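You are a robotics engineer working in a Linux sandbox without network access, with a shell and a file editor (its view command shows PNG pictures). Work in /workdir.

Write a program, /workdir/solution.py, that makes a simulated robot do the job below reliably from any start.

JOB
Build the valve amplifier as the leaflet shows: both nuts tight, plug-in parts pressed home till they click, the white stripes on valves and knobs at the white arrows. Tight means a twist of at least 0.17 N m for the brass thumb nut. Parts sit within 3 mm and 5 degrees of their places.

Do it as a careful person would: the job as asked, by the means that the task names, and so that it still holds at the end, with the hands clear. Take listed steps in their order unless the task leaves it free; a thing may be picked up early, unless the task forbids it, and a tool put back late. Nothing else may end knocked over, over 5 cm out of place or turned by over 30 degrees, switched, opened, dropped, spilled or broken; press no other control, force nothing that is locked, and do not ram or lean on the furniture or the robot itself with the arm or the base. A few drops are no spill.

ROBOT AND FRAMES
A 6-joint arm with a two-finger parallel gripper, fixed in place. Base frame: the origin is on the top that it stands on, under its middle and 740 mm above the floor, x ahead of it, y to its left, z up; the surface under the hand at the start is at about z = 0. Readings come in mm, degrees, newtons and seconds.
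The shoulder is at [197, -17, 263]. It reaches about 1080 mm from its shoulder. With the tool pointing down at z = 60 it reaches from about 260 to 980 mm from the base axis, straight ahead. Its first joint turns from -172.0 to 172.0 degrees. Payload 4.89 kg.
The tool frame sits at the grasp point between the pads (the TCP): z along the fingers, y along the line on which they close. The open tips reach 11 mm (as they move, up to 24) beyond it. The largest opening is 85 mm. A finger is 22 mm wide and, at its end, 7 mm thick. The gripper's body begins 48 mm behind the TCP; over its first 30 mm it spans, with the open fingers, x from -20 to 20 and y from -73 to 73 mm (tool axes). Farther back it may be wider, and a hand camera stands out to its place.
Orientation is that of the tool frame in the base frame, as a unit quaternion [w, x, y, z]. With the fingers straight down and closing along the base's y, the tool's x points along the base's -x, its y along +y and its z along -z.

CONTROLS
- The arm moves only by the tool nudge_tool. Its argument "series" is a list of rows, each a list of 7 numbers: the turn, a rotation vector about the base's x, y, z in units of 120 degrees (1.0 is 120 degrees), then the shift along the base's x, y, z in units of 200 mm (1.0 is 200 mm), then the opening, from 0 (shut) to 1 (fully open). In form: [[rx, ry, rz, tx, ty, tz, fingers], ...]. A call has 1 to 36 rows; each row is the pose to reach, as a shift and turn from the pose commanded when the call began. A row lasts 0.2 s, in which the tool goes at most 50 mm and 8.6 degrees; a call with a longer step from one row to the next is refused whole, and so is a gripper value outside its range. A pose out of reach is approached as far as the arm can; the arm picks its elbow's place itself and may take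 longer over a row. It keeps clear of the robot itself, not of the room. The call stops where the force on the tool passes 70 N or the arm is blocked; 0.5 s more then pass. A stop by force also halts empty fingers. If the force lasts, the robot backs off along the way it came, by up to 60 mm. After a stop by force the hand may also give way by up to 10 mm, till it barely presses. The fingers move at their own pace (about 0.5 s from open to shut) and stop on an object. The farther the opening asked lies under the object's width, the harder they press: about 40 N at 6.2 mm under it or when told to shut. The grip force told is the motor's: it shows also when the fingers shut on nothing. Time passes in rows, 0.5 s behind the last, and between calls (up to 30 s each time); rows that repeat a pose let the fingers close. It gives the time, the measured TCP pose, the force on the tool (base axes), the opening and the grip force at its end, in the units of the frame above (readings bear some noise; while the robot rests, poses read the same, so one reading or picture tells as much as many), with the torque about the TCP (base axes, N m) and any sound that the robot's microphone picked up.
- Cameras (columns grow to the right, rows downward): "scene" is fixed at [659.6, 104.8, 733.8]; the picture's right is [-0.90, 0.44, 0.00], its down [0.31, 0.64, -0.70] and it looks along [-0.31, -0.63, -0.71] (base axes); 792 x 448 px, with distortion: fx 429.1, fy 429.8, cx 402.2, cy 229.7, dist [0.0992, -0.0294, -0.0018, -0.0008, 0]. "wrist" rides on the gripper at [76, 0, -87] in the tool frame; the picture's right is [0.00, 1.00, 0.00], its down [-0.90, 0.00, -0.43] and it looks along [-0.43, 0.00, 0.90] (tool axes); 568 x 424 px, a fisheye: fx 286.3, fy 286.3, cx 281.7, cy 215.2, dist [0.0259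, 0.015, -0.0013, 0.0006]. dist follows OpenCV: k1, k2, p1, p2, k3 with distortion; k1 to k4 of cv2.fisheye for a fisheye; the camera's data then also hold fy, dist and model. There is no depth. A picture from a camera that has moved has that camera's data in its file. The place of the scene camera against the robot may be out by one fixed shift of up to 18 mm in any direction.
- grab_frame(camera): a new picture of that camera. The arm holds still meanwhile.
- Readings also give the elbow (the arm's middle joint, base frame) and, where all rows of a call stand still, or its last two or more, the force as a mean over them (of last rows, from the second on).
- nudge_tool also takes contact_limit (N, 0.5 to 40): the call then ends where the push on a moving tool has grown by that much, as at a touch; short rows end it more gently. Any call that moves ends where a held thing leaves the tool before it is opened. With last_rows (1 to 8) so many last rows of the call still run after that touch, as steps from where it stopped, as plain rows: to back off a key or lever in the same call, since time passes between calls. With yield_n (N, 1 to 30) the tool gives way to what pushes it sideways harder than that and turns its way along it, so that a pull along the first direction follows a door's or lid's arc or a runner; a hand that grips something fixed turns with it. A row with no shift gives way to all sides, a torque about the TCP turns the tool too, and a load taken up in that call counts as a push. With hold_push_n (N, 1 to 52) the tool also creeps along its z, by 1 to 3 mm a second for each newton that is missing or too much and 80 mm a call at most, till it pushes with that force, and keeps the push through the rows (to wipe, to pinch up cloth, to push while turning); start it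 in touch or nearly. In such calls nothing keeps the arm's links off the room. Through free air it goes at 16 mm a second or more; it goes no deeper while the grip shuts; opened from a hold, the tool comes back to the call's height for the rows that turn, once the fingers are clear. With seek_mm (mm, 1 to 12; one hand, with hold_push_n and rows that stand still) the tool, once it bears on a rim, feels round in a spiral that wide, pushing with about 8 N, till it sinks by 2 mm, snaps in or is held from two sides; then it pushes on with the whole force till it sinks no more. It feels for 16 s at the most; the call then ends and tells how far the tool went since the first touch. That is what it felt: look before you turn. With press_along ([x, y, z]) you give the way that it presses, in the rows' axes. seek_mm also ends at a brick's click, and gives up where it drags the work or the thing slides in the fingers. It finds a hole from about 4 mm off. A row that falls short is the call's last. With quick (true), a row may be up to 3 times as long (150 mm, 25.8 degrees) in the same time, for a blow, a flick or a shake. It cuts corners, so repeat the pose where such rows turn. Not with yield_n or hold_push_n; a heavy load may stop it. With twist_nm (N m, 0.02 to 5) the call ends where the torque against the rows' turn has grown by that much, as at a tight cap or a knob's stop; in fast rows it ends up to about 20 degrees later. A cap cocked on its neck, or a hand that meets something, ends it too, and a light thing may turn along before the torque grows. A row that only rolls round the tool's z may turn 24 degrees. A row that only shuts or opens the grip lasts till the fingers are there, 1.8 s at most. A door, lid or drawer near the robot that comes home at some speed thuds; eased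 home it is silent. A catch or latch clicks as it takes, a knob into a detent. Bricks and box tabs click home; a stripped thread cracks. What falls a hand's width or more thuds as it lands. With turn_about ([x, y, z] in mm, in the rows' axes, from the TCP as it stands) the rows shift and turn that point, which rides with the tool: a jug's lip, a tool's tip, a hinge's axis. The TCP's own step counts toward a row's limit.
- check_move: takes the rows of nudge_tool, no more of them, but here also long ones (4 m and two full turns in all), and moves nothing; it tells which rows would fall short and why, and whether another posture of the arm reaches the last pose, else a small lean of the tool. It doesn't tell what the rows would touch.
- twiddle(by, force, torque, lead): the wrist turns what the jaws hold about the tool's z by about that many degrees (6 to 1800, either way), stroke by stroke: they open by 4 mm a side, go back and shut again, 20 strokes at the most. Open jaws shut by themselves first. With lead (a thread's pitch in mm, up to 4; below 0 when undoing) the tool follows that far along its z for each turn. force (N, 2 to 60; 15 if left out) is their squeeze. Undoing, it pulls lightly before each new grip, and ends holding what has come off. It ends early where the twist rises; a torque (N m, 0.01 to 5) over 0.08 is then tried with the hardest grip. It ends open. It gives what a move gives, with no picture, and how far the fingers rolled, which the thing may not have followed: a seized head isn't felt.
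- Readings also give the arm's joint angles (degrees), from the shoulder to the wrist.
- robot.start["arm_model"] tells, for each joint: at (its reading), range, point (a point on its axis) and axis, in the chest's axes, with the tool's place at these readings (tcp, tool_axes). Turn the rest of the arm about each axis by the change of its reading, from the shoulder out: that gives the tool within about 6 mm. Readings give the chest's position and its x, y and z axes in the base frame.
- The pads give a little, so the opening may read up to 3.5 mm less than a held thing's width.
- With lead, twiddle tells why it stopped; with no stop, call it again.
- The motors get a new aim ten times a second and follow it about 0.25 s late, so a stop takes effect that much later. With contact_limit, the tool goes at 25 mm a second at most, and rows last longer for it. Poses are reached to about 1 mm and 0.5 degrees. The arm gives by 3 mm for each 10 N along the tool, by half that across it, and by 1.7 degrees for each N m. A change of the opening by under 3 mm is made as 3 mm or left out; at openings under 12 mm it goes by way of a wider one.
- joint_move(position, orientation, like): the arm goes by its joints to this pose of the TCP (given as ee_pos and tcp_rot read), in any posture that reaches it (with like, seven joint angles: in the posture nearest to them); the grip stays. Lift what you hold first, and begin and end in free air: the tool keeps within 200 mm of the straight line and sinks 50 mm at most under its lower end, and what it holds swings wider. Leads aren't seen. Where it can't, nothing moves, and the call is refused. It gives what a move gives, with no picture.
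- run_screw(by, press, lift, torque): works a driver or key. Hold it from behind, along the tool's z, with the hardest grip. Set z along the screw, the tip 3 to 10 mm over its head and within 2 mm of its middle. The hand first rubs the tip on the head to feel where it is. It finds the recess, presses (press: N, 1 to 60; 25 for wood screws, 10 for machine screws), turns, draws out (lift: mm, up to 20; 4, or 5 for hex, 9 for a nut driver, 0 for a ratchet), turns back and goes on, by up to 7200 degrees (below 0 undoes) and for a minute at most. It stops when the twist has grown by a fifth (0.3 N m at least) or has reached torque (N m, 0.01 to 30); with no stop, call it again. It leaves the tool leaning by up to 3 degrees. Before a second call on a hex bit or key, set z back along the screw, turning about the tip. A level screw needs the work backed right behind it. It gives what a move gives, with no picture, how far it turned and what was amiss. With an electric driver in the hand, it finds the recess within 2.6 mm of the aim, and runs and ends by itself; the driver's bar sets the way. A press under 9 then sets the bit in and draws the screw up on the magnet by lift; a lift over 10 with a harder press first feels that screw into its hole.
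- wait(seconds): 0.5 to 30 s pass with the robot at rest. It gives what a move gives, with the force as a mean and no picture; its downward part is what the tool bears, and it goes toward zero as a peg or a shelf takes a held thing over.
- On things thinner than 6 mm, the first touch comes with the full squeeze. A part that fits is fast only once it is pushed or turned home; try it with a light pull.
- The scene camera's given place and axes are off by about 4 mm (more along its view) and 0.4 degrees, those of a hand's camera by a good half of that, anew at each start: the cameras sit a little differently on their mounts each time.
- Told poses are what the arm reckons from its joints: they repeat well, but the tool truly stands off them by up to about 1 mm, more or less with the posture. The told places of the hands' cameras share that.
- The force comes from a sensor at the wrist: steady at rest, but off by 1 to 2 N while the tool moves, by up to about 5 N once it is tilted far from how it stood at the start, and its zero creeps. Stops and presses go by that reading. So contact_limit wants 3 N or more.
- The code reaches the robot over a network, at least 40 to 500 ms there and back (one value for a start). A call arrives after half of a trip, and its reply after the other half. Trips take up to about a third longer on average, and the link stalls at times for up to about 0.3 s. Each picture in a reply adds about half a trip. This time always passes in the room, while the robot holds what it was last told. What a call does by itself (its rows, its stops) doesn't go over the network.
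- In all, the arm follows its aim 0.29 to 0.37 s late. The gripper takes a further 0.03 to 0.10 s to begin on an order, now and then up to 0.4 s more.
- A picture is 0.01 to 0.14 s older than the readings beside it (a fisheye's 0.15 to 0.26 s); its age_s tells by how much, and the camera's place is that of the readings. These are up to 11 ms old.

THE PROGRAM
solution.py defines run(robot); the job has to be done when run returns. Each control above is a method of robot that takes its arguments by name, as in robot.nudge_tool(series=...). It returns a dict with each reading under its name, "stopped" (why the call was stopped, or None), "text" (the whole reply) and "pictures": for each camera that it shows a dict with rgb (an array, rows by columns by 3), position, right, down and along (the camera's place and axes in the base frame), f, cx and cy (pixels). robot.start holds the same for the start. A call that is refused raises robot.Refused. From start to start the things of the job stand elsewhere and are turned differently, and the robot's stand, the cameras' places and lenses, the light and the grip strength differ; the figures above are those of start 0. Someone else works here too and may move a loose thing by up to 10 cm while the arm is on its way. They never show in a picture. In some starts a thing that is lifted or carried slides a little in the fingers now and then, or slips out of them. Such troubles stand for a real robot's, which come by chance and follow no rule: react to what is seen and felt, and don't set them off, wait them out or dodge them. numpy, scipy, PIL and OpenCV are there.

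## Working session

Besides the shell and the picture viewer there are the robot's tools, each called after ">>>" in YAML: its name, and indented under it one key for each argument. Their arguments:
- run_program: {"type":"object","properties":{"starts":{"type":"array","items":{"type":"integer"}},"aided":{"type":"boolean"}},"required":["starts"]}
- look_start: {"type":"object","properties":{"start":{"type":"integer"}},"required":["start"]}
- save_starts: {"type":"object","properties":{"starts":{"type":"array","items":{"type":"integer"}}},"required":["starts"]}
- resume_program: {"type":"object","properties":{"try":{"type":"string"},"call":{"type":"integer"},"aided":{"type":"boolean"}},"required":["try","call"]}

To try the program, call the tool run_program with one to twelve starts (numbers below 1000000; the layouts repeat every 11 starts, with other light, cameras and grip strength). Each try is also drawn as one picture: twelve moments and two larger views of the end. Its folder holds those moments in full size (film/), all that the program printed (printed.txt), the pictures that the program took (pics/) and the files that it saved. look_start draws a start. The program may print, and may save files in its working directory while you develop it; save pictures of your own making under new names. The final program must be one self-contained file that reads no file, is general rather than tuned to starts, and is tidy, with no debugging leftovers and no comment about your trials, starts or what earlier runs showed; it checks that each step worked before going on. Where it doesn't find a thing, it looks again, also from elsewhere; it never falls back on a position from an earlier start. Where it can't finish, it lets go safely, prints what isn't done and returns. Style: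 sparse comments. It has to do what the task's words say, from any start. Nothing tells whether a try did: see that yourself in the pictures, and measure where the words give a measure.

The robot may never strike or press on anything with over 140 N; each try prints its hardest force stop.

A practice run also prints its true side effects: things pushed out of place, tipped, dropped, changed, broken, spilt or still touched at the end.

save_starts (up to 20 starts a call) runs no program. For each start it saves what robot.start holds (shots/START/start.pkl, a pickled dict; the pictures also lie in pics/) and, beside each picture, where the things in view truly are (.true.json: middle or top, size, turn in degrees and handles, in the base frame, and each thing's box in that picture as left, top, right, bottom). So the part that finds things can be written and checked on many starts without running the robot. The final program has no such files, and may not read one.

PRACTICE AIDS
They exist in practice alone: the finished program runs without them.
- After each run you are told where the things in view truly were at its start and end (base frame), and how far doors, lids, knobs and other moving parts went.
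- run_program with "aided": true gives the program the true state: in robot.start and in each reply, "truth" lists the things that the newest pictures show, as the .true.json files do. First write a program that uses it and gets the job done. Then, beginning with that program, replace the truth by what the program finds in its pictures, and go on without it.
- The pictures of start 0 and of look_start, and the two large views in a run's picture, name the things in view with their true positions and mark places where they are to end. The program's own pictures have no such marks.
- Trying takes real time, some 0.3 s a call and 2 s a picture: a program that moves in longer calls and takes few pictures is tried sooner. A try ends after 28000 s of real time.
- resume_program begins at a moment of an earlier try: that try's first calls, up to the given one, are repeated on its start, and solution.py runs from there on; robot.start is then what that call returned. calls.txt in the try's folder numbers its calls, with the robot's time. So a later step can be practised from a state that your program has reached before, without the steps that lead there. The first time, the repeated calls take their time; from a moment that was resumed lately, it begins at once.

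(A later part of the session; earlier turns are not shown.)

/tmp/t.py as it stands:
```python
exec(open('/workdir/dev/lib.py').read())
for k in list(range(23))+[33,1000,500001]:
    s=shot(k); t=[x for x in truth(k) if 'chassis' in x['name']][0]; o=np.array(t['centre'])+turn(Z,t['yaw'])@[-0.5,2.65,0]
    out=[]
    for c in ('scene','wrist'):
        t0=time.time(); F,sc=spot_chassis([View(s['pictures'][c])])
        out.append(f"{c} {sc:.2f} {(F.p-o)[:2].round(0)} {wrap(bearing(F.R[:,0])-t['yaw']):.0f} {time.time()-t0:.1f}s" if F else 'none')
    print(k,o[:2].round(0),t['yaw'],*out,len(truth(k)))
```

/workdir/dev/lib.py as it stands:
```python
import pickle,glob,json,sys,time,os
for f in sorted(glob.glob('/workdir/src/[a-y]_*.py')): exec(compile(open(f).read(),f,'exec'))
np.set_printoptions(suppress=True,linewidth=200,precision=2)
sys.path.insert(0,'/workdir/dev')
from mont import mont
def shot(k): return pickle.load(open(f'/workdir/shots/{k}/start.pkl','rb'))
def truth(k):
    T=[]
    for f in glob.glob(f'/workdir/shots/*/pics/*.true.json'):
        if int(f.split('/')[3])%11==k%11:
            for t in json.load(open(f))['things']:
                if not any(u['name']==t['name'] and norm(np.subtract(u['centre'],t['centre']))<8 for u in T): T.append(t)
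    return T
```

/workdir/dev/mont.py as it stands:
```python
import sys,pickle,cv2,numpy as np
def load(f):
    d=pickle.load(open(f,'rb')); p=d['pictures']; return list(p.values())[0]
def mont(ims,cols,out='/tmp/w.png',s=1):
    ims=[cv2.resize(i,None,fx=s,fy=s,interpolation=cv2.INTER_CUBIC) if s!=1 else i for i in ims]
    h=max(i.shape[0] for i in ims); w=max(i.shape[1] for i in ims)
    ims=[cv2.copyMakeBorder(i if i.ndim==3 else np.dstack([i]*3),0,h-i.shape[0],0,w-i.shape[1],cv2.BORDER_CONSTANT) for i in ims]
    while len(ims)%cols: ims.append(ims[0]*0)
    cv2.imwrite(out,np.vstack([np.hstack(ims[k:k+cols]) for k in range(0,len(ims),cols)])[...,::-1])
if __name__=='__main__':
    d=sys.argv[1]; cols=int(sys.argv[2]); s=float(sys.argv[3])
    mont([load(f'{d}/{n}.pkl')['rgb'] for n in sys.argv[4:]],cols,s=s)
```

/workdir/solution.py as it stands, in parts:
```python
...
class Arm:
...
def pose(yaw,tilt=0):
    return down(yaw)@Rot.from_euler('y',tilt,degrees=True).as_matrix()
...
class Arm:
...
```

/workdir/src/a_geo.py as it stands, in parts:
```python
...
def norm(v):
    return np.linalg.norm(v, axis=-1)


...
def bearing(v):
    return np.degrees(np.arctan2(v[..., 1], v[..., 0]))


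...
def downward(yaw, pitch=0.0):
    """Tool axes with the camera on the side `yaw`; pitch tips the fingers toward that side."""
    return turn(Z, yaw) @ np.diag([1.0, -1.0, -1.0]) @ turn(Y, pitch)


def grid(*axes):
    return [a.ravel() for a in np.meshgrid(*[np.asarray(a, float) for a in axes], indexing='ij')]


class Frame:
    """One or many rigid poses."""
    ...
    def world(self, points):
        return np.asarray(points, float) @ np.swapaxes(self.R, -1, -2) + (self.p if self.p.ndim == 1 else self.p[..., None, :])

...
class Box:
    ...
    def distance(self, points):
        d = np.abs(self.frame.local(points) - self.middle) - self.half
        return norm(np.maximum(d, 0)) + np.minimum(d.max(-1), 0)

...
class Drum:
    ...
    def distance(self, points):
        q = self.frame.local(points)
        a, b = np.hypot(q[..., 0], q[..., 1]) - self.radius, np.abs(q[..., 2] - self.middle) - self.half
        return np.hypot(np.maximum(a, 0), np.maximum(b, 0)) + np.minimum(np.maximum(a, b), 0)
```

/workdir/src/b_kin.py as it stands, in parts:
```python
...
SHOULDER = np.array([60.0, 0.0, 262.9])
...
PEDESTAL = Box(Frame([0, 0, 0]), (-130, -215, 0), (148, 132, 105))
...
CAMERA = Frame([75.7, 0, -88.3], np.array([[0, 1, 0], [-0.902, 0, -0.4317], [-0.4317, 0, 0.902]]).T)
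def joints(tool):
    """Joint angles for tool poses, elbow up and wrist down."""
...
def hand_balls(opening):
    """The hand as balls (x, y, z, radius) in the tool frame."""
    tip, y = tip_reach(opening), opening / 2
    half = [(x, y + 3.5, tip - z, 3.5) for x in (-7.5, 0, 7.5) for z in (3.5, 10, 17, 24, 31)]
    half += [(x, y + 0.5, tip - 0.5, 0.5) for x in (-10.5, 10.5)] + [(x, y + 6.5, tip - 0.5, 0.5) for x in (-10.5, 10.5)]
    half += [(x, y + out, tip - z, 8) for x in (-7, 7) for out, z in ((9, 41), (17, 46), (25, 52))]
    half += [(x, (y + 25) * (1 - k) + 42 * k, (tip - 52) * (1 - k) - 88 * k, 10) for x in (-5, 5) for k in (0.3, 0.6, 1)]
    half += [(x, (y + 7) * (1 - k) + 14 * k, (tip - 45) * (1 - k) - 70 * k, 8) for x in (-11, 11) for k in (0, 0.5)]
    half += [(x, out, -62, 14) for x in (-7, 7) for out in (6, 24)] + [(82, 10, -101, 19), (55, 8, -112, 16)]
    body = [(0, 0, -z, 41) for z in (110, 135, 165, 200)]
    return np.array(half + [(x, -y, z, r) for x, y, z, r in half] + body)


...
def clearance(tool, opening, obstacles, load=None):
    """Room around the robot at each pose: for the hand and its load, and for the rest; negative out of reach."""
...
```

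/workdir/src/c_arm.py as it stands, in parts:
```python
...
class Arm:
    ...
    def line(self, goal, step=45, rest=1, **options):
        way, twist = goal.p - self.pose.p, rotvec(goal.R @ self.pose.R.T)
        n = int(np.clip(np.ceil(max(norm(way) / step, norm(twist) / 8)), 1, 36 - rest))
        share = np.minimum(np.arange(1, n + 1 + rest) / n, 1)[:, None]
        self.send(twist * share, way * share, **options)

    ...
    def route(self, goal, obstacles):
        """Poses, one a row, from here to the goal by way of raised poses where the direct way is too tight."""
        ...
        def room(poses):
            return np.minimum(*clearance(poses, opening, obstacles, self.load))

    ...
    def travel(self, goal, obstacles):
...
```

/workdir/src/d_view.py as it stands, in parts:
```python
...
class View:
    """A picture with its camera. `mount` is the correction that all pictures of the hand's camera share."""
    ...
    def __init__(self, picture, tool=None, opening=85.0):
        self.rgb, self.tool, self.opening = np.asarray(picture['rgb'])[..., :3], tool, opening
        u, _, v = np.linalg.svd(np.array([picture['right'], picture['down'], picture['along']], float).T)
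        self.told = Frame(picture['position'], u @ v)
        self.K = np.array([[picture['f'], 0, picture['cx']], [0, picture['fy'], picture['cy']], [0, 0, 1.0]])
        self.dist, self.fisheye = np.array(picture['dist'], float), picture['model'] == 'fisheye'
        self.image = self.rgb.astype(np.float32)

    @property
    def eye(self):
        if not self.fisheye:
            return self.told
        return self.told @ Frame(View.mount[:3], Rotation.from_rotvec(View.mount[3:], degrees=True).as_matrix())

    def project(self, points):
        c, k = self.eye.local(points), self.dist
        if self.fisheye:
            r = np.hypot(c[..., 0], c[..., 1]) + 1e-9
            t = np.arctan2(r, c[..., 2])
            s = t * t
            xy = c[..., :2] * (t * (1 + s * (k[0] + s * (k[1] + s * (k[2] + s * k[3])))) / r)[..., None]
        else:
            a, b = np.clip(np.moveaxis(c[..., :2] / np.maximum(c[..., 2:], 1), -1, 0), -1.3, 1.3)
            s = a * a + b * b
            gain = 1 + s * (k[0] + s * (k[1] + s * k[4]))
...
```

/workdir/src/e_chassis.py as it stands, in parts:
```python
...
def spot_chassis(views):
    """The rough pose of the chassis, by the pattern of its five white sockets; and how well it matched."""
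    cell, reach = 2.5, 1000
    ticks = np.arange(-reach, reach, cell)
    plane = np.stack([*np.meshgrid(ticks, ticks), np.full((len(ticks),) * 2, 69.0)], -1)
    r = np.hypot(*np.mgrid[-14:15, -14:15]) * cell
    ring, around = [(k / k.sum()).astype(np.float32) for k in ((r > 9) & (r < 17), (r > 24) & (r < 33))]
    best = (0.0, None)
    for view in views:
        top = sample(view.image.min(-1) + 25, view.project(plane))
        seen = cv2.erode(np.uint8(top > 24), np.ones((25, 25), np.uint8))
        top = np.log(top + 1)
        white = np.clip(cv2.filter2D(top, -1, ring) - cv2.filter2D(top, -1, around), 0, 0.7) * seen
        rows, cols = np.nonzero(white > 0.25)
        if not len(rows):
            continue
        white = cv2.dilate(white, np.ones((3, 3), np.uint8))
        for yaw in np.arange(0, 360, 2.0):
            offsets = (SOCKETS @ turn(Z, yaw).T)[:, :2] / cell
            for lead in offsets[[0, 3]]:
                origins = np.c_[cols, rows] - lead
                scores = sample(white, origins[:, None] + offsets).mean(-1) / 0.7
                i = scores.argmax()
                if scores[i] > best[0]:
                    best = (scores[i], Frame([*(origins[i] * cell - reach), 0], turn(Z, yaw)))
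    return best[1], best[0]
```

```bash
cd /workdir; sed -i 's/white = np.clip(cv2.filter2D(top, -1, ring) - cv2.filter2D(top, -1, around), 0, 0.7) \* seen/white = np.tanh(np.maximum(cv2.filter2D(top, -1, ring) - cv2.filter2D(top, -1, around), 0) \/ 0.7) * seen/; s/white > 0.25/white > 0.4/; s/.mean(-1) \/ 0.7$/.mean(-1)/; /white = cv2.dilate(white/d' src/e_chassis.py; python3 /tmp/t.py | cut -c1-90 | head -12; ls runs/008_start0/*.pkl | head -30 | xargs -n1 basename | tr '\n' ' '
cat > /tmp/t2.py <<'E'
exec(open('/workdir/dev/lib.py').read())
ims=[]
for n in ('f85','f55','f25','f0'):
    d=pickle.load(open(f'/workdir/runs/008_start0/{n}.pkl','rb')); T=Frame(*d['ee']); v=View(d['pictures']['wrist'],T,d['opening'])
    View.mount=np.r_[1.58,1.85,1.42,0,0,0]
    im=(255*(v.rgb/255)**0.5).astype(np.uint8).copy(); B=hand_balls(d['opening']); m=np.zeros(im.shape[:2],np.uint8)
    for b in B[B[:,2]>-95]:
        c=T.world(b[:3]); r=np.arcsin(min(b[3]/norm(c-v.eye.p),1))*286
        cv2.circle(m,tuple(int(x) for x in v.project(c)),int(r),1,-1)
    im[cv2.dilate(m,None)>m]=(0,255,0); ims.append(im)
mont(ims,2,s=1.3)
E
python3 /tmp/t2.py
```

```text
0 [ 371. -628.] -177.0 scene 0.83 [-6. -5.] -1 0.3s wrist 0.70 [ 2. -2.] 1 0.3s 16
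1 [ 282. -550.] 90.0 scene 0.88 [-15.   8.] 0 0.3s wrist 0.68 [-2. -2.] 0 0.3s 16
2 [548. 314.] 176.0 scene 0.85 [-3. -7.] 0 0.3s wrist 0.80 [ 4. -2.] 2 0.3s 16
3 [ 302. -437.] -4.0 scene 0.83 [-4.  6.] 2 0.3s wrist 0.43 [ 41. 247.] 48 0.3s 16
4 [ 350. -534.] -162.0 scene 0.84 [-11. -15.] 0 0.3s wrist 0.77 [-4. -3.] 2 0.3s 16
5 [ 297. -553.] 86.0 scene 0.87 [-7.  5.] 0 0.3s wrist 0.86 [0. 1.] 0 0.2s 16
6 [ 241. -559.] 91.0 scene 0.89 [-18.   9.] -1 0.4s wrist 0.85 [1. 1.] 1 0.2s 16
7 [625. 140.] 124.0 scene 0.85 [-12. -15.] 0 0.2s wrist 0.62 [ 3. -4.] 2 0.2s 16
8 [ 411. -525.] 176.0 scene 0.88 [-18.  10.] 0 0.3s wrist 0.36 [119. 620.] -56 0.1s 16
9 [ 424. -498.] 5.0 scene 0.87 [-8.  1.] 1 0.2s wrist 0.66 [-1. -9.] 1 0.2s 16
10 [ 286. -523.] -176.0 scene 0.86 [-6. 15.] -2 0.4s wrist 0.51 [6. 3.] 2 0.3s 16
11 [ 371. -628.] -177.0 scene 0.89 [-8. 15.] -1 0.2s wrist 0.77 [-1. -5.] -1 0.2s 16
f0.pkl f12.pkl f25.pkl f40.pkl f55.pkl f70.pkl f85.pkl nut0_a.pkl nut0_b.pkl nut0_c.pkl nut0_d.pkl nut0_f.pkl nut0_g0.pkl pl0_a.pkl pl0_b.pkl pl0_c.pkl pl0_d.pkl pl0_e.pkl tr0_a.pkl tr0_b.pkl tr0_c.pkl tr0_d.pkl tr0_e.pkl 
```

View /tmp/w.png

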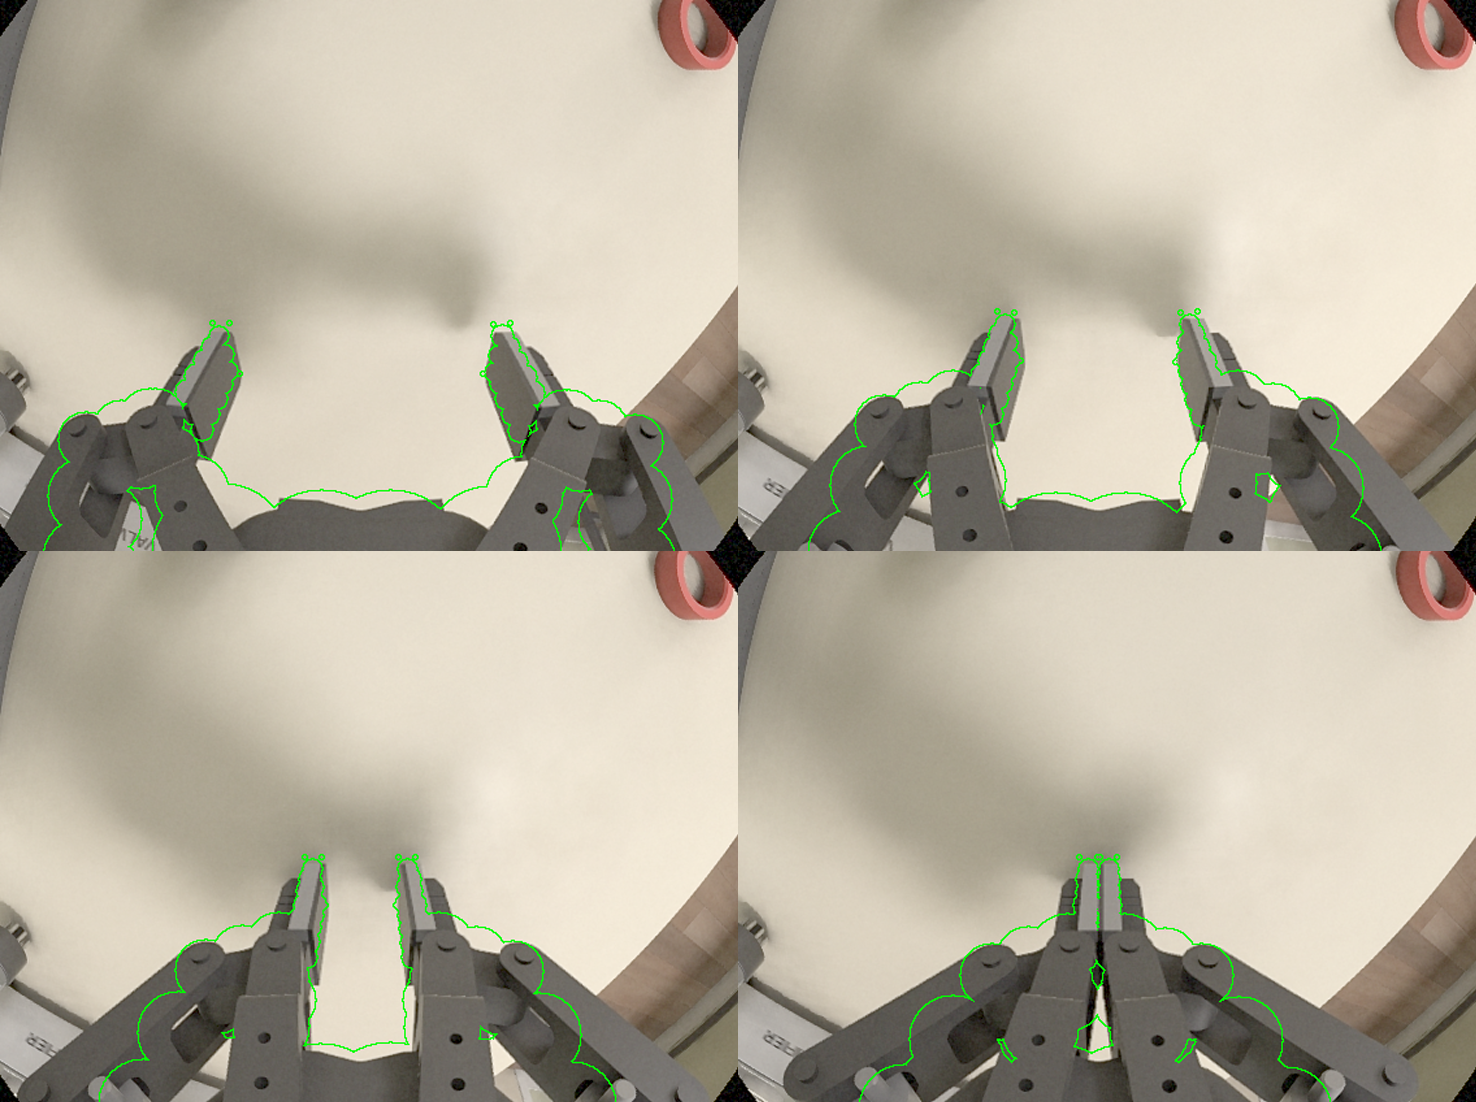

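```bash
cd /workdir; python3 - <<'E'
s=open('src/b_kin.py').read()
a=s.index("    half += [(x, y + out, tip - z, 8)"); b=s.index("    body = [")
s=s[:a]+'''    half += [(x, y + 10.5, tip - z, 3.5) for x in (-4, 4) for z in (17, 24, 31)]
    half += [(x, y + out, tip - z, 7) for x in (-6, 6) for out, z in ((8, 42), (17, 49), (25.5, 51))]
    knuckle = np.array([55 + opening / 12, -64 - opening * 0.27])
    half += [(x, *(knuckle * k + np.array([y + 25.5, tip - 51]) * (1 - k)), 8) for x in (-4, 4) for k in (0.25, 0.5, 0.75, 1)]
    half += [(x, (y + 8) * (1 - k) + 13 * k, (tip - 45) * (1 - k) - 78 * k, 7) for x in (-12, 12) for k in (0.1, 0.4)]
    half += [(x, out, -63, 15) for x in (-8, 8) for out in (6, 22)] + [(0, 42, -80, 13), (82, 10, -101, 19), (55, 8, -112, 16)]
'''+s[b:]
open('src/b_kin.py','w').write(s)
s=open('src/d_view.py').read()
s=s.replace('''        self.image = self.rgb.astype(np.float32)
''','''        self.image = self.rgb.astype(np.float32)
        self.free = self.unhidden()

    def unhidden(self):
        """1 where neither the hand nor the lens's rim hides the room."""
        free = np.zeros(self.rgb.shape[:2], np.uint8)
        free[3:-3, 3:-3] = 1
        if self.fisheye:
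            rows, cols = np.indices(free.shape)
            free[np.hypot(cols - self.K[0, 2], rows - self.K[1, 2]) > 1.09 * self.K[0, 0]] = 0
        if self.tool is not None:
            for *centre, radius in hand_balls(self.opening):
                if centre[2] > -85:
                    centre = self.tool.world(centre)
                    size = self.K[0, 0] * np.arcsin(min(radius / norm(centre - self.eye.p), 1))
                    cv2.circle(free, np.round(self.project(centre)).astype(int).tolist(), int(size * 1.1 + 4), 0, -1)
        return free.astype(np.float32)
''')
open('src/d_view.py','w').write(s)
E
cat > src/z_survey_test.py <<'E'
import pickle
UNKNOWN = Box(Frame([0, 0, 0]), (-2000, -2000, -100), (2000, 2000, 275))

def survey_poses(chassis, count):
    x, y = grid(np.arange(-700, 701, 40), np.arange(-700, 701, 40))
    cells = chassis.p + np.c_[x, y, 0 * x]
    reach = norm(cells[:, :2] - SHOULDER[:2])
    cells = cells[(np.hypot(x, y) < 640) & (reach < 1080) & (PEDESTAL.distance(cells) > 0)]
    worth = np.interp(norm(cells - chassis.p), [350, 640], [1, 0.35])
    x, y, yaw = grid(np.arange(-360, 361, 60), np.arange(-360, 361, 60), [90, 135, 180, 225, 270])
    p = chassis.p + np.c_[x, y, 345 + 0 * x]
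    poses = Frame(p, downward(bearing(p - SHOULDER) + yaw))
    poses = poses[(np.hypot(x, y) < 370) & (clearance(poses, 85, [UNKNOWN])[0] > 15)]
    eyes = poses @ CAMERA
    c = (cells - eyes.p[:, None]) @ eyes.R
    up, side = np.degrees(np.arctan2(-c[..., 1], c[..., 2])), np.degrees(np.arctan2(c[..., 0], np.hypot(c[..., 1], c[..., 2])))
    good = (up < 38) & (np.abs(side) < 47) & ((up > -7) | (up > -30) & (np.abs(side) < 15))
    good = good * (430 / norm(c)) ** 1.5
    chosen = []
    for _ in range(count):
        i = (good @ worth).argmax()
        chosen.append(i)
        worth = worth * (1 - 0.5 * good[i])
        good[norm(eyes.p - eyes.p[i]) < 70] = 0
    return [poses[i] for i in chosen]

def run(robot):
    arm = Arm(robot)
    chassis, score = spot_chassis([View(robot.start['pictures']['scene'])])
    arm.line(Frame([*arm.pose.p[:2], max(345, arm.pose.p[2])], arm.pose.R))
    poses = survey_poses(chassis, 14); out = []
    while poses:
        i = np.argmin([norm((joints(f) - joints(arm.pose)) * [2, 1, 1, 1, 1, 1]) for f in poses])
        arm.travel(poses.pop(i), [UNKNOWN])
        d = robot.grab_frame(camera='wrist')
        out.append((d['pictures']['wrist'], arm.pose.p, arm.pose.R, arm.opening, d.get('truth')))
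    pickle.dump((robot.start, out), open('survey.pkl', 'wb'))
    print(arm.reading['clock'])
E
cat src/[a-e]_*.py src/z_survey_test.py > solution.py
cat > /tmp/t.py <<'E'
exec(open('/workdir/dev/lib.py').read()); exec(open('/workdir/src/z_survey_test.py').read())
for k in (0,2,8):
    s=shot(k); F,sc=spot_chassis([View(s['pictures']['scene'])]); t0=time.time()
    P=survey_poses(F,14); print(F.p,time.time()-t0,[(*f.p[:2].astype(int).tolist(),int(bearing(f.R[:,0]))) for f in P])
class R: start=s
a=Arm(R); a.pose=P[0]
for f in P[1:5]:
    t0=time.time(); r=a.route(f,[UNKNOWN]); print(len(r.p),r.p[:,2].min(),r.p[:,2].max(),time.time()-t0)
E
python3 /tmp/t.py
```

```text
[ 364.64 -633.07    0.  ] 0.042653799057006836 [(364, -513, 75), (184, -573, 147), (604, -393, 54), (184, -693, 55), (424, -513, -144), (64, -693, 45), (544, -513, 178), (184, -333, 110), (64, -813, 45), (664, -453, -171), (124, -393, 144), (544, -693, 124), (4, -633, 175), (544, -333, -124)]
[545.  307.5   0. ] 0.05705857276916504 [(365, 307, -179), (605, 307, 164), (425, 367, -89), (605, 7, -89), (545, 487, -89), (725, 67, 140), (185, 307, -157), (425, 607, -75), (785, 127, 144), (245, 127, -145), (665, 607, -134), (605, -52, 129), (185, 367, 161), (845, 307, -158)]
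[ 393.08 -514.64    0.  ] 0.05350852012634277 [(273, -454, 160), (513, -454, 89), (213, -334, 114), (573, -514, 179), (153, -694, 52), (573, -214, 67), (93, -694, -177), (693, -334, -162), (213, -214, 125), (453, -754, 117), (93, -634, 47), (573, -214, -112), (453, -454, -139), (213, -694, 12)]
10 345.0 350.6898611460789 0.02305316925048828
6 345.0000000000001 351.4301838785641 0.020795583724975586
8 345.0 359.67245346199775 0.01981186866760254
14 345.0 356.4536150922695 0.020447969436645508
```

>>> run_program:
  starts: [0,1,2,3,4,5,6,7,8,9,10]
  aided: true

```text
start 0: the program ran to its end; ended at 43 s after 30 calls; force stops 0; side effects: none; picture: runs/010_start0/film.png
truly, at the start (base frame, mm): amplifier chassis middle [371.0, -625.0, 52.0], turned -177.0 degrees; ring transformer middle [190.0, -965.0, 14.0], turned -25.0 degrees; clamp plate middle [140.0, -522.0, 6.0], turned -172.0 degrees; ring transformer middle [89.0, -858.0, 14.0], turned -10.0 degrees; clamp plate middle [112.0, -644.0, 6.0], turned -136.0 degrees; red damper ring middle [493.0, -166.0, 6.0], turned -84.0 degrees; red damper ring middle [221.0, -481.0, 6.0], turned 99.0 degrees; brass thumb nut middle [429.0, -784.0, 7.0], turned -50.0 degrees; brass thumb nut middle [238.0, -785.0, 7.0], turned -158.0 degrees; power valve middle [297.0, -472.0, 46.0], turned 20.0 degrees; driver valve middle [255.0, -374.0, 29.0], turned 103.0 degrees; blue capacitor middle [367.0, -868.0, 23.0], turned -78.0 degrees; black knob middle [351.0, -237.0, 9.0], turned 80.0 degrees; power valve middle [209.0, -422.0, 46.0], turned -73.0 degrees; driver valve middle [255.0, -265.0, 42.0], turned 90.0 degrees; blue capacitor middle [219.0, -876.0, 23.0], turned -107.0 degrees
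truly, at the end (base frame, mm): amplifier chassis middle [371.0, -625.0, 52.0], turned -177.0 degrees; ring transformer middle [190.0, -965.0, 14.0], turned -25.0 degrees; clamp plate middle [140.0, -522.0, 6.0], turned -172.0 degrees; ring transformer middle [89.0, -858.0, 14.0], turned -10.0 degrees; clamp plate middle [112.0, -644.0, 6.0], turned -136.0 degrees; red damper ring middle [493.0, -166.0, 6.0], turned -84.0 degrees; red damper ring middle [221.0, -481.0, 6.0], turned 99.0 degrees; brass thumb nut middle [429.0, -784.0, 7.0], turned -50.0 degrees; brass thumb nut middle [238.0, -785.0, 7.0], turned -158.0 degrees; power valve middle [297.0, -472.0, 46.0], turned 20.0 degrees; driver valve middle [255.0, -374.0, 29.0], turned 103.0 degrees; blue capacitor middle [367.0, -868.0, 23.0], turned -78.0 degrees; black knob middle [351.0, -237.0, 9.0], turned 80.0 degrees; power valve middle [209.0, -422.0, 46.0], turned -73.0 degrees; driver valve middle [255.0, -265.0, 42.0], turned 90.0 degrees; blue capacitor middle [219.0, -876.0, 23.0], turned -107.0 degrees
42.7

start 1: the program ran to its end; ended at 38 s after 29 calls; force stops 0; side effects: none; picture: runs/010_start1/film.png
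truly, at the start (base frame, mm): amplifier chassis middle [285.0, -550.0, 52.0], turned 90.0 degrees; ring transformer middle [562.0, -703.0, 14.0], turned 51.0 degrees; clamp plate middle [506.0, -573.0, 6.0], turned 48.0 degrees; ring transformer middle [308.0, -912.0, 14.0], turned 147.0 degrees; clamp plate middle [225.0, -905.0, 6.0], turned 90.0 degrees; red damper ring middle [439.0, -263.0, 6.0], turned 149.0 degrees; red damper ring middle [365.0, -157.0, 6.0], turned -92.0 degrees; brass thumb nut middle [413.0, -630.0, 7.0], turned -6.0 degrees; brass thumb nut middle [372.0, -840.0, 7.0], turned 49.0 degrees; power valve middle [132.0, -257.0, 46.0], turned -15.0 degrees; driver valve middle [307.0, -327.0, 42.0], turned 89.0 degrees; blue capacitor middle [457.0, -752.0, 23.0], turned 161.0 degrees; black knob middle [543.0, -297.0, 9.0], turned -134.0 degrees; power valve middle [240.0, -257.0, 52.0], turned 89.0 degrees; driver valve middle [348.0, -254.0, 29.0], turned 29.0 degrees; blue capacitor middle [168.0, -785.0, 23.0], turned -125.0 degrees
truly, at the end (base frame, mm): amplifier chassis middle [285.0, -550.0, 52.0], turned 90.0 degrees; ring transformer middle [562.0, -703.0, 14.0], turned 51.0 degrees; clamp plate middle [506.0, -573.0, 6.0], turned 48.0 degrees; ring transformer middle [308.0, -912.0, 14.0], turned 147.0 degrees; clamp plate middle [225.0, -905.0, 6.0], turned 90.0 degrees; red damper ring middle [439.0, -263.0, 6.0], turned 149.0 degrees; red damper ring middle [365.0, -157.0, 6.0], turned -92.0 degrees; brass thumb nut middle [413.0, -630.0, 7.0], turned -6.0 degrees; brass thumb nut middle [372.0, -840.0, 7.0], turned 49.0 degrees; power valve middle [132.0, -257.0, 46.0], turned -15.0 degrees; driver valve middle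 [307.0, -327.0, 42.0], turned 89.0 degrees; blue capacitor middle [457.0, -752.0, 23.0], turned 161.0 degrees; black knob middle [543.0, -297.0, 9.0], turned -134.0 degrees; power valve middle [240.0, -257.0, 52.0], turned 89.0 degrees; driver valve middle [348.0, -254.0, 29.0], turned 29.0 degrees; blue capacitor middle [168.0, -785.0, 23.0], turned -125.0 degrees
37.7

start 2: the program crashed; ended at 5 s after 4 calls; force stops 0; side effects: none; picture: runs/010_start2/film.png
truly, at the start (base frame, mm): amplifier chassis middle [548.0, 317.0, 52.0], turned 176.0 degrees; ring transformer middle [938.0, 165.0, 14.0], turned 171.0 degrees; clamp plate middle [453.0, 478.0, 6.0], turned -9.0 degrees; ring transformer middle [572.0, 149.0, 14.0], turned -79.0 degrees; clamp plate middle [1051.0, 278.0, 6.0], turned -148.0 degrees; red damper ring middle [441.0, 125.0, 6.0], turned 144.0 degrees; red damper ring middle [359.0, 517.0, 6.0], turned -161.0 degrees; brass thumb nut middle [693.0, 483.0, 7.0], turned 163.0 degrees; brass thumb nut middle [834.0, 318.0, 7.0], turned 155.0 degrees; power valve middle [334.0, 268.0, 52.0], turned 178.0 degrees; driver valve middle [337.0, 395.0, 10.0], turned 179.0 degrees; blue capacitor middle [891.0, 332.0, 23.0], turned 84.0 degrees; black knob middle [137.0, 360.0, 9.0], turned -81.0 degrees; power valve middle [347.0, 116.0, 46.0], turned 78.0 degrees; driver valve middle [266.0, 338.0, 42.0], turned 178.0 degrees; blue capacitor middle [684.0, 163.0, 23.0], turned 113.0 degrees
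truly, at the end (base frame, mm): amplifier chassis middle [548.0, 317.0, 52.0], turned 176.0 degrees; ring transformer middle [938.0, 165.0, 14.0], turned 171.0 degrees; clamp plate middle [453.0, 478.0, 6.0], turned -9.0 degrees; ring transformer middle [572.0, 149.0, 14.0], turned -79.0 degrees; clamp plate middle [1051.0, 278.0, 6.0], turned -148.0 degrees; red damper ring middle [441.0, 125.0, 6.0], turned 144.0 degrees; red damper ring middle [359.0, 517.0, 6.0], turned -161.0 degrees; brass thumb nut middle [693.0, 483.0, 7.0], turned 163.0 degrees; brass thumb nut middle [834.0, 318.0, 7.0], turned 155.0 degrees; power valve middle [334.0, 268.0, 52.0], turned 178.0 degrees; driver valve middle [337.0, 395.0, 10.0], turned 179.0 degrees; blue capacitor middle [891.0, 332.0, 23.0], turned 84.0 degrees; black knob middle [137.0, 360.0, 9.0], turned -81.0 degrees; power valve middle [347.0, 116.0, 46.0], turned 78.0 degrees; driver valve middle [266.0, 338.0, 42.0], turned 178.0 degrees; blue capacitor middle [684.0, 163.0, 23.0], turned 113.0 degrees
Traceback (most recent call last):
  File "solution.py", line 442, in run
    arm.travel(poses.pop(i), [UNKNOWN])
    ~~~~~~~~~~^^^^^^^^^^^^^^^^^^^^^^^^^
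  File "solution.py", line 298, in travel
    raise Setback(f'the arm fell short ({self.stopped})')
<run_path>.Setback: the arm fell short (None)

start 3: the program crashed; ended at 31 s after 26 calls; force stops 0; side effects: none; picture: runs/010_start3/film.png
truly, at the start (base frame, mm): amplifier chassis middle [302.0, -440.0, 52.0], turned -4.0 degrees; ring transformer middle [286.0, -991.0, 14.0], turned -159.0 degrees; clamp plate middle [200.0, -595.0, 6.0], turned -110.0 degrees; ring transformer middle [-22.0, -824.0, 14.0], turned -17.0 degrees; clamp plate middle [123.0, -768.0, 6.0], turned 157.0 degrees; red damper ring middle [57.0, -495.0, 6.0], turned 116.0 degrees; red damper ring middle [302.0, -217.0, 6.0], turned -170.0 degrees; brass thumb nut middle [293.0, -579.0, 7.0], turned 68.0 degrees; brass thumb nut middle [322.0, -635.0, 7.0], turned -67.0 degrees; power valve middle [1.0, -274.0, 15.0], turned -174.0 degrees; driver valve middle [243.0, -249.0, 29.0], turned -173.0 degrees; blue capacitor middle [276.0, -695.0, 23.0], turned 167.0 degrees; black knob middle [455.0, -244.0, 9.0], turned 133.0 degrees; power valve middle [126.0, -266.0, 35.0], turned 175.0 degrees; driver valve middle [205.0, -215.0, 42.0], turned 90.0 degrees; blue capacitor middle [51.0, -626.0, 23.0], turned -128.0 degrees
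truly, at the end (base frame, mm): amplifier chassis middle [302.0, -440.0, 52.0], turned -4.0 degrees; ring transformer middle [286.0, -991.0, 14.0], turned -159.0 degrees; clamp plate middle [200.0, -595.0, 6.0], turned -110.0 degrees; ring transformer middle [-22.0, -824.0, 14.0], turned -17.0 degrees; clamp plate middle [123.0, -768.0, 6.0], turned 157.0 degrees; red damper ring middle [57.0, -495.0, 6.0], turned 116.0 degrees; red damper ring middle [302.0, -217.0, 6.0], turned -170.0 degrees; brass thumb nut middle [293.0, -579.0, 7.0], turned 68.0 degrees; brass thumb nut middle [322.0, -635.0, 7.0], turned -67.0 degrees; power valve middle [1.0, -274.0, 15.0], turned -174.0 degrees; driver valve middle [243.0, -249.0, 29.0], turned -173.0 degrees; blue capacitor middle [276.0, -695.0, 23.0], turned 167.0 degrees; black knob middle [455.0, -244.0, 9.0], turned 133.0 degrees; power valve middle [126.0, -266.0, 35.0], turned 175.0 degrees; driver valve middle [205.0, -215.0, 42.0], turned 90.0 degrees; blue capacitor middle [51.0, -626.0, 23.0], turned -128.0 degrees
Traceback (most recent call last):
  File "solution.py", line 442, in run
    arm.travel(poses.pop(i), [UNKNOWN])
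    ~~~~~~~~~~^^^^^^^^^^^^^^^^^^^^^^^^^
  File "solution.py", line 298, in travel
    raise Setback(f'the arm fell short ({self.stopped})')
<run_path>.Setback: the arm fell short (None)

start 4: the program ran to its end; ended at 39 s after 29 calls; force stops 0; side effects: none; picture: runs/010_start4/film.png
truly, at the start (base frame, mm): amplifier chassis middle [349.0, -532.0, 52.0], turned -162.0 degrees; ring transformer middle [199.0, -735.0, 14.0], turned -24.0 degrees; clamp plate middle [117.0, -826.0, 6.0], turned -93.0 degrees; ring transformer middle [43.0, -767.0, 14.0], turned -171.0 degrees; clamp plate middle [76.0, -941.0, 6.0], turned 28.0 degrees; red damper ring middle [40.0, -556.0, 6.0], turned 36.0 degrees; red damper ring middle [279.0, -355.0, 6.0], turned -102.0 degrees; brass thumb nut middle [344.0, -716.0, 7.0], turned 18.0 degrees; brass thumb nut middle [288.0, -733.0, 7.0], turned -178.0 degrees; power valve middle [60.0, -293.0, 46.0], turned 180.0 degrees; driver valve middle [205.0, -335.0, 42.0], turned 90.0 degrees; blue capacitor middle [335.0, -845.0, 23.0], turned 144.0 degrees; black knob middle [401.0, -244.0, 9.0], turned 159.0 degrees; power valve middle [137.0, -265.0, 52.0], turned 90.0 degrees; driver valve middle [205.0, -265.0, 42.0], turned 90.0 degrees; blue capacitor middle [191.0, -857.0, 23.0], turned -176.0 degrees
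truly, at the end (base frame, mm): amplifier chassis middle [349.0, -532.0, 52.0], turned -162.0 degrees; ring transformer middle [199.0, -735.0, 14.0], turned -24.0 degrees; ring transformer middle [43.0, -767.0, 14.0], turned -171.0 degrees; red damper ring middle [40.0, -556.0, 6.0], turned 36.0 degrees; red damper ring middle [279.0, -355.0, 6.0], turned -102.0 degrees; brass thumb nut middle [344.0, -716.0, 7.0], turned 18.0 degrees; brass thumb nut middle [288.0, -733.0, 7.0], turned -178.0 degrees; power valve middle [60.0, -293.0, 46.0], turned 180.0 degrees; driver valve middle [205.0, -335.0, 42.0], turned 90.0 degrees; blue capacitor middle [335.0, -845.0, 23.0], turned 144.0 degrees; black knob middle [401.0, -244.0, 9.0], turned 159.0 degrees; power valve middle [137.0, -265.0, 52.0], turned 90.0 degrees; driver valve middle [205.0, -265.0, 42.0], turned 90.0 degrees; black knob middle [298.0, -191.0, 9.0], turned -45.0 degrees; rectifier valve middle [198.0, -79.0, 16.0], turned -137.0 degrees; fuse carrier middle [403.0, -300.0, 14.0], turned 28.0 degrees
38.9

start 5: the program ran to its end; ended at 35 s after 29 calls; force stops 0; side effects: none; picture: runs/010_start5/film.png
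truly, at the start (base frame, mm): amplifier chassis middle [300.0, -553.0, 52.0], turned 86.0 degrees; ring transformer middle [117.0, -908.0, 14.0], turned -146.0 degrees; clamp plate middle [305.0, -787.0, 6.0], turned 7.0 degrees; ring transformer middle [227.0, -980.0, 14.0], turned -13.0 degrees; clamp plate middle [223.0, -884.0, 6.0], turned -64.0 degrees; red damper ring middle [378.0, -793.0, 6.0], turned -53.0 degrees; red damper ring middle [128.0, -291.0, 6.0], turned -8.0 degrees; brass thumb nut middle [446.0, -796.0, 7.0], turned -96.0 degrees; brass thumb nut middle [304.0, -963.0, 7.0], turned -164.0 degrees; power valve middle [237.0, -335.0, 52.0], turned 90.0 degrees; driver valve middle [305.0, -335.0, 42.0], turned 90.0 degrees; blue capacitor middle [469.0, -617.0, 23.0], turned 139.0 degrees; black knob middle [475.0, -354.0, 9.0], turned 42.0 degrees; power valve middle [237.0, -265.0, 52.0], turned 90.0 degrees; driver valve middle [358.0, -295.0, 29.0], turned 21.0 degrees; blue capacitor middle [215.0, -818.0, 23.0], turned -106.0 degrees
truly, at the end (base frame, mm): amplifier chassis middle [300.0, -553.0, 52.0], turned 86.0 degrees; ring transformer middle [117.0, -908.0, 14.0], turned -146.0 degrees; clamp plate middle [305.0, -787.0, 6.0], turned 7.0 degrees; ring transformer middle [227.0, -980.0, 14.0], turned -13.0 degrees; clamp plate middle [223.0, -884.0, 6.0], turned -64.0 degrees; red damper ring middle [378.0, -793.0, 6.0], turned -53.0 degrees; red damper ring middle [128.0, -291.0, 6.0], turned -8.0 degrees; brass thumb nut middle [446.0, -796.0, 7.0], turned -96.0 degrees; brass thumb nut middle [304.0, -963.0, 7.0], turned -164.0 degrees; power valve middle [237.0, -335.0, 52.0], turned 90.0 degrees; driver valve middle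 [305.0, -335.0, 42.0], turned 90.0 degrees; blue capacitor middle [469.0, -617.0, 23.0], turned 139.0 degrees; black knob middle [475.0, -354.0, 9.0], turned 42.0 degrees; power valve middle [237.0, -265.0, 52.0], turned 90.0 degrees; driver valve middle [358.0, -295.0, 29.0], turned 21.0 degrees; blue capacitor middle [215.0, -818.0, 23.0], turned -106.0 degrees
35.3

start 6: the program crashed; ended at 30 s after 22 calls; force stops 0; side effects: none; picture: runs/010_start6/film.png
truly, at the start (base frame, mm): amplifier chassis middle [244.0, -558.0, 52.0], turned 91.0 degrees; ring transformer middle [219.0, -786.0, 14.0], turned 160.0 degrees; clamp plate middle [98.0, -947.0, 6.0], turned -151.0 degrees; ring transformer middle [124.0, -771.0, 14.0], turned 138.0 degrees; clamp plate middle [458.0, -892.0, 6.0], turned 69.0 degrees; red damper ring middle [320.0, -118.0, 6.0], turned 139.0 degrees; red damper ring middle [200.0, -130.0, 6.0], turned 91.0 degrees; brass thumb nut middle [500.0, -712.0, 7.0], turned 38.0 degrees; brass thumb nut middle [318.0, -861.0, 7.0], turned 39.0 degrees; power valve middle [146.0, -342.0, 52.0], turned 85.0 degrees; driver valve middle [279.0, -324.0, 10.0], turned 92.0 degrees; blue capacitor middle [383.0, -606.0, 23.0], turned 24.0 degrees; black knob middle [360.0, -308.0, 9.0], turned 118.0 degrees; power valve middle [152.0, -272.0, 52.0], turned 85.0 degrees; driver valve middle [220.0, -277.0, 42.0], turned 85.0 degrees; blue capacitor middle [206.0, -925.0, 23.0], turned -153.0 degrees
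truly, at the end (base frame, mm): amplifier chassis middle [244.0, -558.0, 52.0], turned 91.0 degrees; ring transformer middle [219.0, -786.0, 14.0], turned 160.0 degrees; clamp plate middle [98.0, -947.0, 6.0], turned -151.0 degrees; ring transformer middle [124.0, -771.0, 14.0], turned 138.0 degrees; clamp plate middle [458.0, -892.0, 6.0], turned 69.0 degrees; red damper ring middle [320.0, -118.0, 6.0], turned 139.0 degrees; red damper ring middle [200.0, -130.0, 6.0], turned 91.0 degrees; brass thumb nut middle [500.0, -712.0, 7.0], turned 38.0 degrees; brass thumb nut middle [318.0, -861.0, 7.0], turned 39.0 degrees; power valve middle [146.0, -342.0, 52.0], turned 85.0 degrees; driver valve middle [279.0, -324.0, 10.0], turned 92.0 degrees; blue capacitor middle [383.0, -606.0, 23.0], turned 24.0 degrees; black knob middle [360.0, -308.0, 9.0], turned 118.0 degrees; power valve middle [152.0, -272.0, 52.0], turned 85.0 degrees; driver valve middle [220.0, -277.0, 42.0], turned 85.0 degrees; blue capacitor middle [206.0, -925.0, 23.0], turned -153.0 degrees
Traceback (most recent call last):
  File "solution.py", line 442, in run
    arm.travel(poses.pop(i), [UNKNOWN])
    ~~~~~~~~~~^^^^^^^^^^^^^^^^^^^^^^^^^
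  File "solution.py", line 298, in travel
    raise Setback(f'the arm fell short ({self.stopped})')
<run_path>.Setback: the arm fell short (None)

start 7: the program crashed; ended at 33 s after 18 calls; force stops 0; side effects: pressed on hobby felt with the arm or base; picture: runs/010_start7/film.png
truly, at the start (base frame, mm): amplifier chassis middle [627.0, 142.0, 52.0], turned 124.0 degrees; ring transformer middle [331.0, 151.0, 14.0], turned -92.0 degrees; clamp plate middle [341.0, -25.0, 6.0], turned -138.0 degrees; ring transformer middle [470.0, -106.0, 14.0], turned -99.0 degrees; clamp plate middle [381.0, -198.0, 6.0], turned -131.0 degrees; red damper ring middle [492.0, 330.0, 6.0], turned -169.0 degrees; red damper ring middle [979.0, 216.0, 6.0], turned 19.0 degrees; brass thumb nut middle [472.0, -10.0, 7.0], turned -21.0 degrees; brass thumb nut middle [379.0, 40.0, 7.0], turned -83.0 degrees; power valve middle [637.0, 374.0, 52.0], turned 45.0 degrees; driver valve middle [685.0, 326.0, 42.0], turned 45.0 degrees; blue capacitor middle [384.0, -89.0, 23.0], turned 48.0 degrees; black knob middle [871.0, 279.0, 9.0], turned 45.0 degrees; power valve middle [687.0, 423.0, 52.0], turned 45.0 degrees; driver valve middle [736.0, 319.0, 29.0], turned 35.0 degrees; blue capacitor middle [478.0, 51.0, 23.0], turned -143.0 degrees
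truly, at the end (base frame, mm): amplifier chassis middle [627.0, 142.0, 52.0], turned 124.0 degrees; ring transformer middle [331.0, 151.0, 14.0], turned -92.0 degrees; clamp plate middle [341.0, -25.0, 6.0], turned -138.0 degrees; ring transformer middle [470.0, -106.0, 14.0], turned -99.0 degrees; clamp plate middle [381.0, -198.0, 6.0], turned -131.0 degrees; red damper ring middle [492.0, 330.0, 6.0], turned -169.0 degrees; red damper ring middle [979.0, 216.0, 6.0], turned 19.0 degrees; brass thumb nut middle [472.0, -10.0, 7.0], turned -21.0 degrees; brass thumb nut middle [379.0, 40.0, 7.0], turned -83.0 degrees; power valve middle [637.0, 374.0, 52.0], turned 45.0 degrees; driver valve middle [685.0, 326.0, 42.0], turned 45.0 degrees; blue capacitor middle [384.0, -89.0, 23.0], turned 48.0 degrees; black knob middle [871.0, 279.0, 9.0], turned 45.0 degrees; power valve middle [687.0, 423.0, 52.0], turned 45.0 degrees; driver valve middle [736.0, 319.0, 29.0], turned 35.0 degrees; blue capacitor middle [478.0, 51.0, 23.0], turned -143.0 degrees
Traceback (most recent call last):
  File "solution.py", line 442, in run
    arm.travel(poses.pop(i), [UNKNOWN])
    ~~~~~~~~~~^^^^^^^^^^^^^^^^^^^^^^^^^
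  File "solution.py", line 298, in travel
    raise Setback(f'the arm fell short ({self.stopped})')
<run_path>.Setback: the arm fell short (stopped in row 4: the arm was blocked (upper arm on something outside); the commanded pose is now the measured one)

start 8: the program ran to its end; ended at 39 s after 29 calls; force stops 0; side effects: none; picture: runs/010_start8/film.png
truly, at the start (base frame, mm): amplifier chassis middle [411.0, -522.0, 52.0], turned 176.0 degrees; ring transformer middle [174.0, -725.0, 14.0], turned -34.0 degrees; clamp plate middle [155.0, -534.0, 6.0], turned 180.0 degrees; ring transformer middle [510.0, -752.0, 14.0], turned -177.0 degrees; clamp plate middle [306.0, -734.0, 6.0], turned 143.0 degrees; red damper ring middle [502.0, -257.0, 6.0], turned 80.0 degrees; red damper ring middle [372.0, -353.0, 6.0], turned -48.0 degrees; brass thumb nut middle [342.0, -667.0, 7.0], turned 52.0 degrees; brass thumb nut middle [422.0, -718.0, 7.0], turned 176.0 degrees; power valve middle [71.0, -258.0, 15.0], turned 95.0 degrees; driver valve middle [340.0, -377.0, 29.0], turned -152.0 degrees; blue capacitor middle [199.0, -972.0, 23.0], turned -159.0 degrees; black knob middle [410.0, -246.0, 9.0], turned 114.0 degrees; power valve middle [181.0, -202.0, 52.0], turned 85.0 degrees; driver valve middle [249.0, -208.0, 42.0], turned 85.0 degrees; blue capacitor middle [312.0, -863.0, 23.0], turned 158.0 degrees
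truly, at the end (base frame, mm): amplifier chassis middle [411.0, -522.0, 52.0], turned 176.0 degrees; ring transformer middle [174.0, -725.0, 14.0], turned -34.0 degrees; clamp plate middle [155.0, -534.0, 6.0], turned 180.0 degrees; ring transformer middle [510.0, -752.0, 14.0], turned -177.0 degrees; clamp plate middle [306.0, -734.0, 6.0], turned 143.0 degrees; red damper ring middle [502.0, -257.0, 6.0], turned 80.0 degrees; red damper ring middle [372.0, -353.0, 6.0], turned -48.0 degrees; brass thumb nut middle [342.0, -667.0, 7.0], turned 52.0 degrees; brass thumb nut middle [422.0, -718.0, 7.0], turned 176.0 degrees; power valve middle [71.0, -258.0, 15.0], turned 95.0 degrees; driver valve middle [340.0, -377.0, 29.0], turned -152.0 degrees; blue capacitor middle [199.0, -972.0, 23.0], turned -159.0 degrees; black knob middle [410.0, -246.0, 9.0], turned 114.0 degrees; power valve middle [181.0, -202.0, 52.0], turned 85.0 degrees; driver valve middle [249.0, -208.0, 42.0], turned 85.0 degrees; blue capacitor middle [312.0, -863.0, 23.0], turned 158.0 degrees
38.9

start 9: the program ran to its end; ended at 35 s after 29 calls; force stops 0; side effects: none; picture: runs/010_start9/film.png
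truly, at the start (base frame, mm): amplifier chassis middle [425.0, -501.0, 52.0], turned 5.0 degrees; ring transformer middle [295.0, -905.0, 14.0], turned -171.0 degrees; clamp plate middle [369.0, -707.0, 6.0], turned -14.0 degrees; ring transformer middle [222.0, -710.0, 14.0], turned -150.0 degrees; clamp plate middle [211.0, -613.0, 6.0], turned 129.0 degrees; red damper ring middle [417.0, -166.0, 6.0], turned -135.0 degrees; red damper ring middle [434.0, -331.0, 6.0], turned 21.0 degrees; brass thumb nut middle [341.0, -821.0, 7.0], turned 132.0 degrees; brass thumb nut middle [506.0, -803.0, 7.0], turned -125.0 degrees; power valve middle [164.0, -389.0, 46.0], turned 22.0 degrees; driver valve middle [367.0, -330.0, 29.0], turned -112.0 degrees; blue capacitor middle [307.0, -668.0, 23.0], turned -66.0 degrees; black knob middle [489.0, -300.0, 9.0], turned 47.0 degrees; power valve middle [265.0, -270.0, 52.0], turned 88.0 degrees; driver valve middle [393.0, -250.0, 10.0], turned -93.0 degrees; blue capacitor middle [425.0, -816.0, 23.0], turned -167.0 degrees
truly, at the end (base frame, mm): amplifier chassis middle [425.0, -501.0, 52.0], turned 5.0 degrees; ring transformer middle [295.0, -905.0, 14.0], turned -171.0 degrees; clamp plate middle [369.0, -707.0, 6.0], turned -14.0 degrees; ring transformer middle [222.0, -710.0, 14.0], turned -150.0 degrees; clamp plate middle [211.0, -613.0, 6.0], turned 129.0 degrees; red damper ring middle [417.0, -166.0, 6.0], turned -135.0 degrees; red damper ring middle [434.0, -331.0, 6.0], turned 21.0 degrees; brass thumb nut middle [341.0, -821.0, 7.0], turned 132.0 degrees; brass thumb nut middle [506.0, -803.0, 7.0], turned -125.0 degrees; power valve middle [164.0, -389.0, 46.0], turned 22.0 degrees; driver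 valve middle [367.0, -330.0, 29.0], turned -112.0 degrees; blue capacitor middle [307.0, -668.0, 23.0], turned -66.0 degrees; black knob middle [489.0, -300.0, 9.0], turned 47.0 degrees; power valve middle [265.0, -270.0, 52.0], turned 88.0 degrees; driver valve middle [393.0, -250.0, 10.0], turned -93.0 degrees; blue capacitor middle [425.0, -816.0, 23.0], turned -167.0 degrees
35.2

start 10: the program ran to its end; ended at 45 s after 29 calls; force stops 0; side effects: none; picture: runs/010_start10/film.png
truly, at the start (base frame, mm): amplifier chassis middle [285.0, -520.0, 52.0], turned -176.0 degrees; ring transformer middle [394.0, -700.0, 14.0], turned -1.0 degrees; clamp plate middle [232.0, -862.0, 6.0], turned 122.0 degrees; ring transformer middle [184.0, -695.0, 14.0], turned 106.0 degrees; clamp plate middle [210.0, -970.0, 6.0], turned 13.0 degrees; red damper ring middle [432.0, -215.0, 6.0], turned 178.0 degrees; red damper ring middle [382.0, -293.0, 6.0], turned -107.0 degrees; brass thumb nut middle [518.0, -680.0, 7.0], turned -74.0 degrees; brass thumb nut middle [426.0, -902.0, 7.0], turned 34.0 degrees; power valve middle [217.0, -396.0, 37.0], turned 42.0 degrees; driver valve middle [305.0, -335.0, 42.0], turned 90.0 degrees; blue capacitor middle [269.0, -698.0, 23.0], turned 134.0 degrees; black knob middle [454.0, -356.0, 9.0], turned 109.0 degrees; power valve middle [102.0, -359.0, 46.0], turned -78.0 degrees; driver valve middle [305.0, -265.0, 42.0], turned 90.0 degrees; blue capacitor middle [492.0, -744.0, 23.0], turned -80.0 degrees
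truly, at the end (base frame, mm): amplifier chassis middle [285.0, -520.0, 52.0], turned -176.0 degrees; ring transformer middle [394.0, -700.0, 14.0], turned -1.0 degrees; clamp plate middle [232.0, -862.0, 6.0], turned 122.0 degrees; ring transformer middle [184.0, -695.0, 14.0], turned 106.0 degrees; clamp plate middle [210.0, -970.0, 6.0], turned 13.0 degrees; red damper ring middle [432.0, -215.0, 6.0], turned 178.0 degrees; red damper ring middle [382.0, -293.0, 6.0], turned -107.0 degrees; brass thumb nut middle [518.0, -680.0, 7.0], turned -74.0 degrees; brass thumb nut middle [426.0, -902.0, 7.0], turned 34.0 degrees; power valve middle [217.0, -396.0, 37.0], turned 42.0 degrees; driver valve middle [305.0, -335.0, 42.0], turned 90.0 degrees; blue capacitor middle [269.0, -698.0, 23.0], turned 134.0 degrees; black knob middle [454.0, -356.0, 9.0], turned 109.0 degrees; power valve middle [102.0, -359.0, 46.0], turned -78.0 degrees; driver valve middle [305.0, -265.0, 42.0], turned 90.0 degrees; blue capacitor middle [492.0, -744.0, 23.0], turned -80.0 degrees
44.1
```

```bash
ls /workdir/runs
```

```text
002_start3
003_start0
004_start0
006_start0
007_start0
008_start0
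009_start0
009_start11
010_start0
010_start1
010_start10
010_start2
010_start3
010_start4
010_start5
010_start6
010_start7
010_start8
010_start9
```

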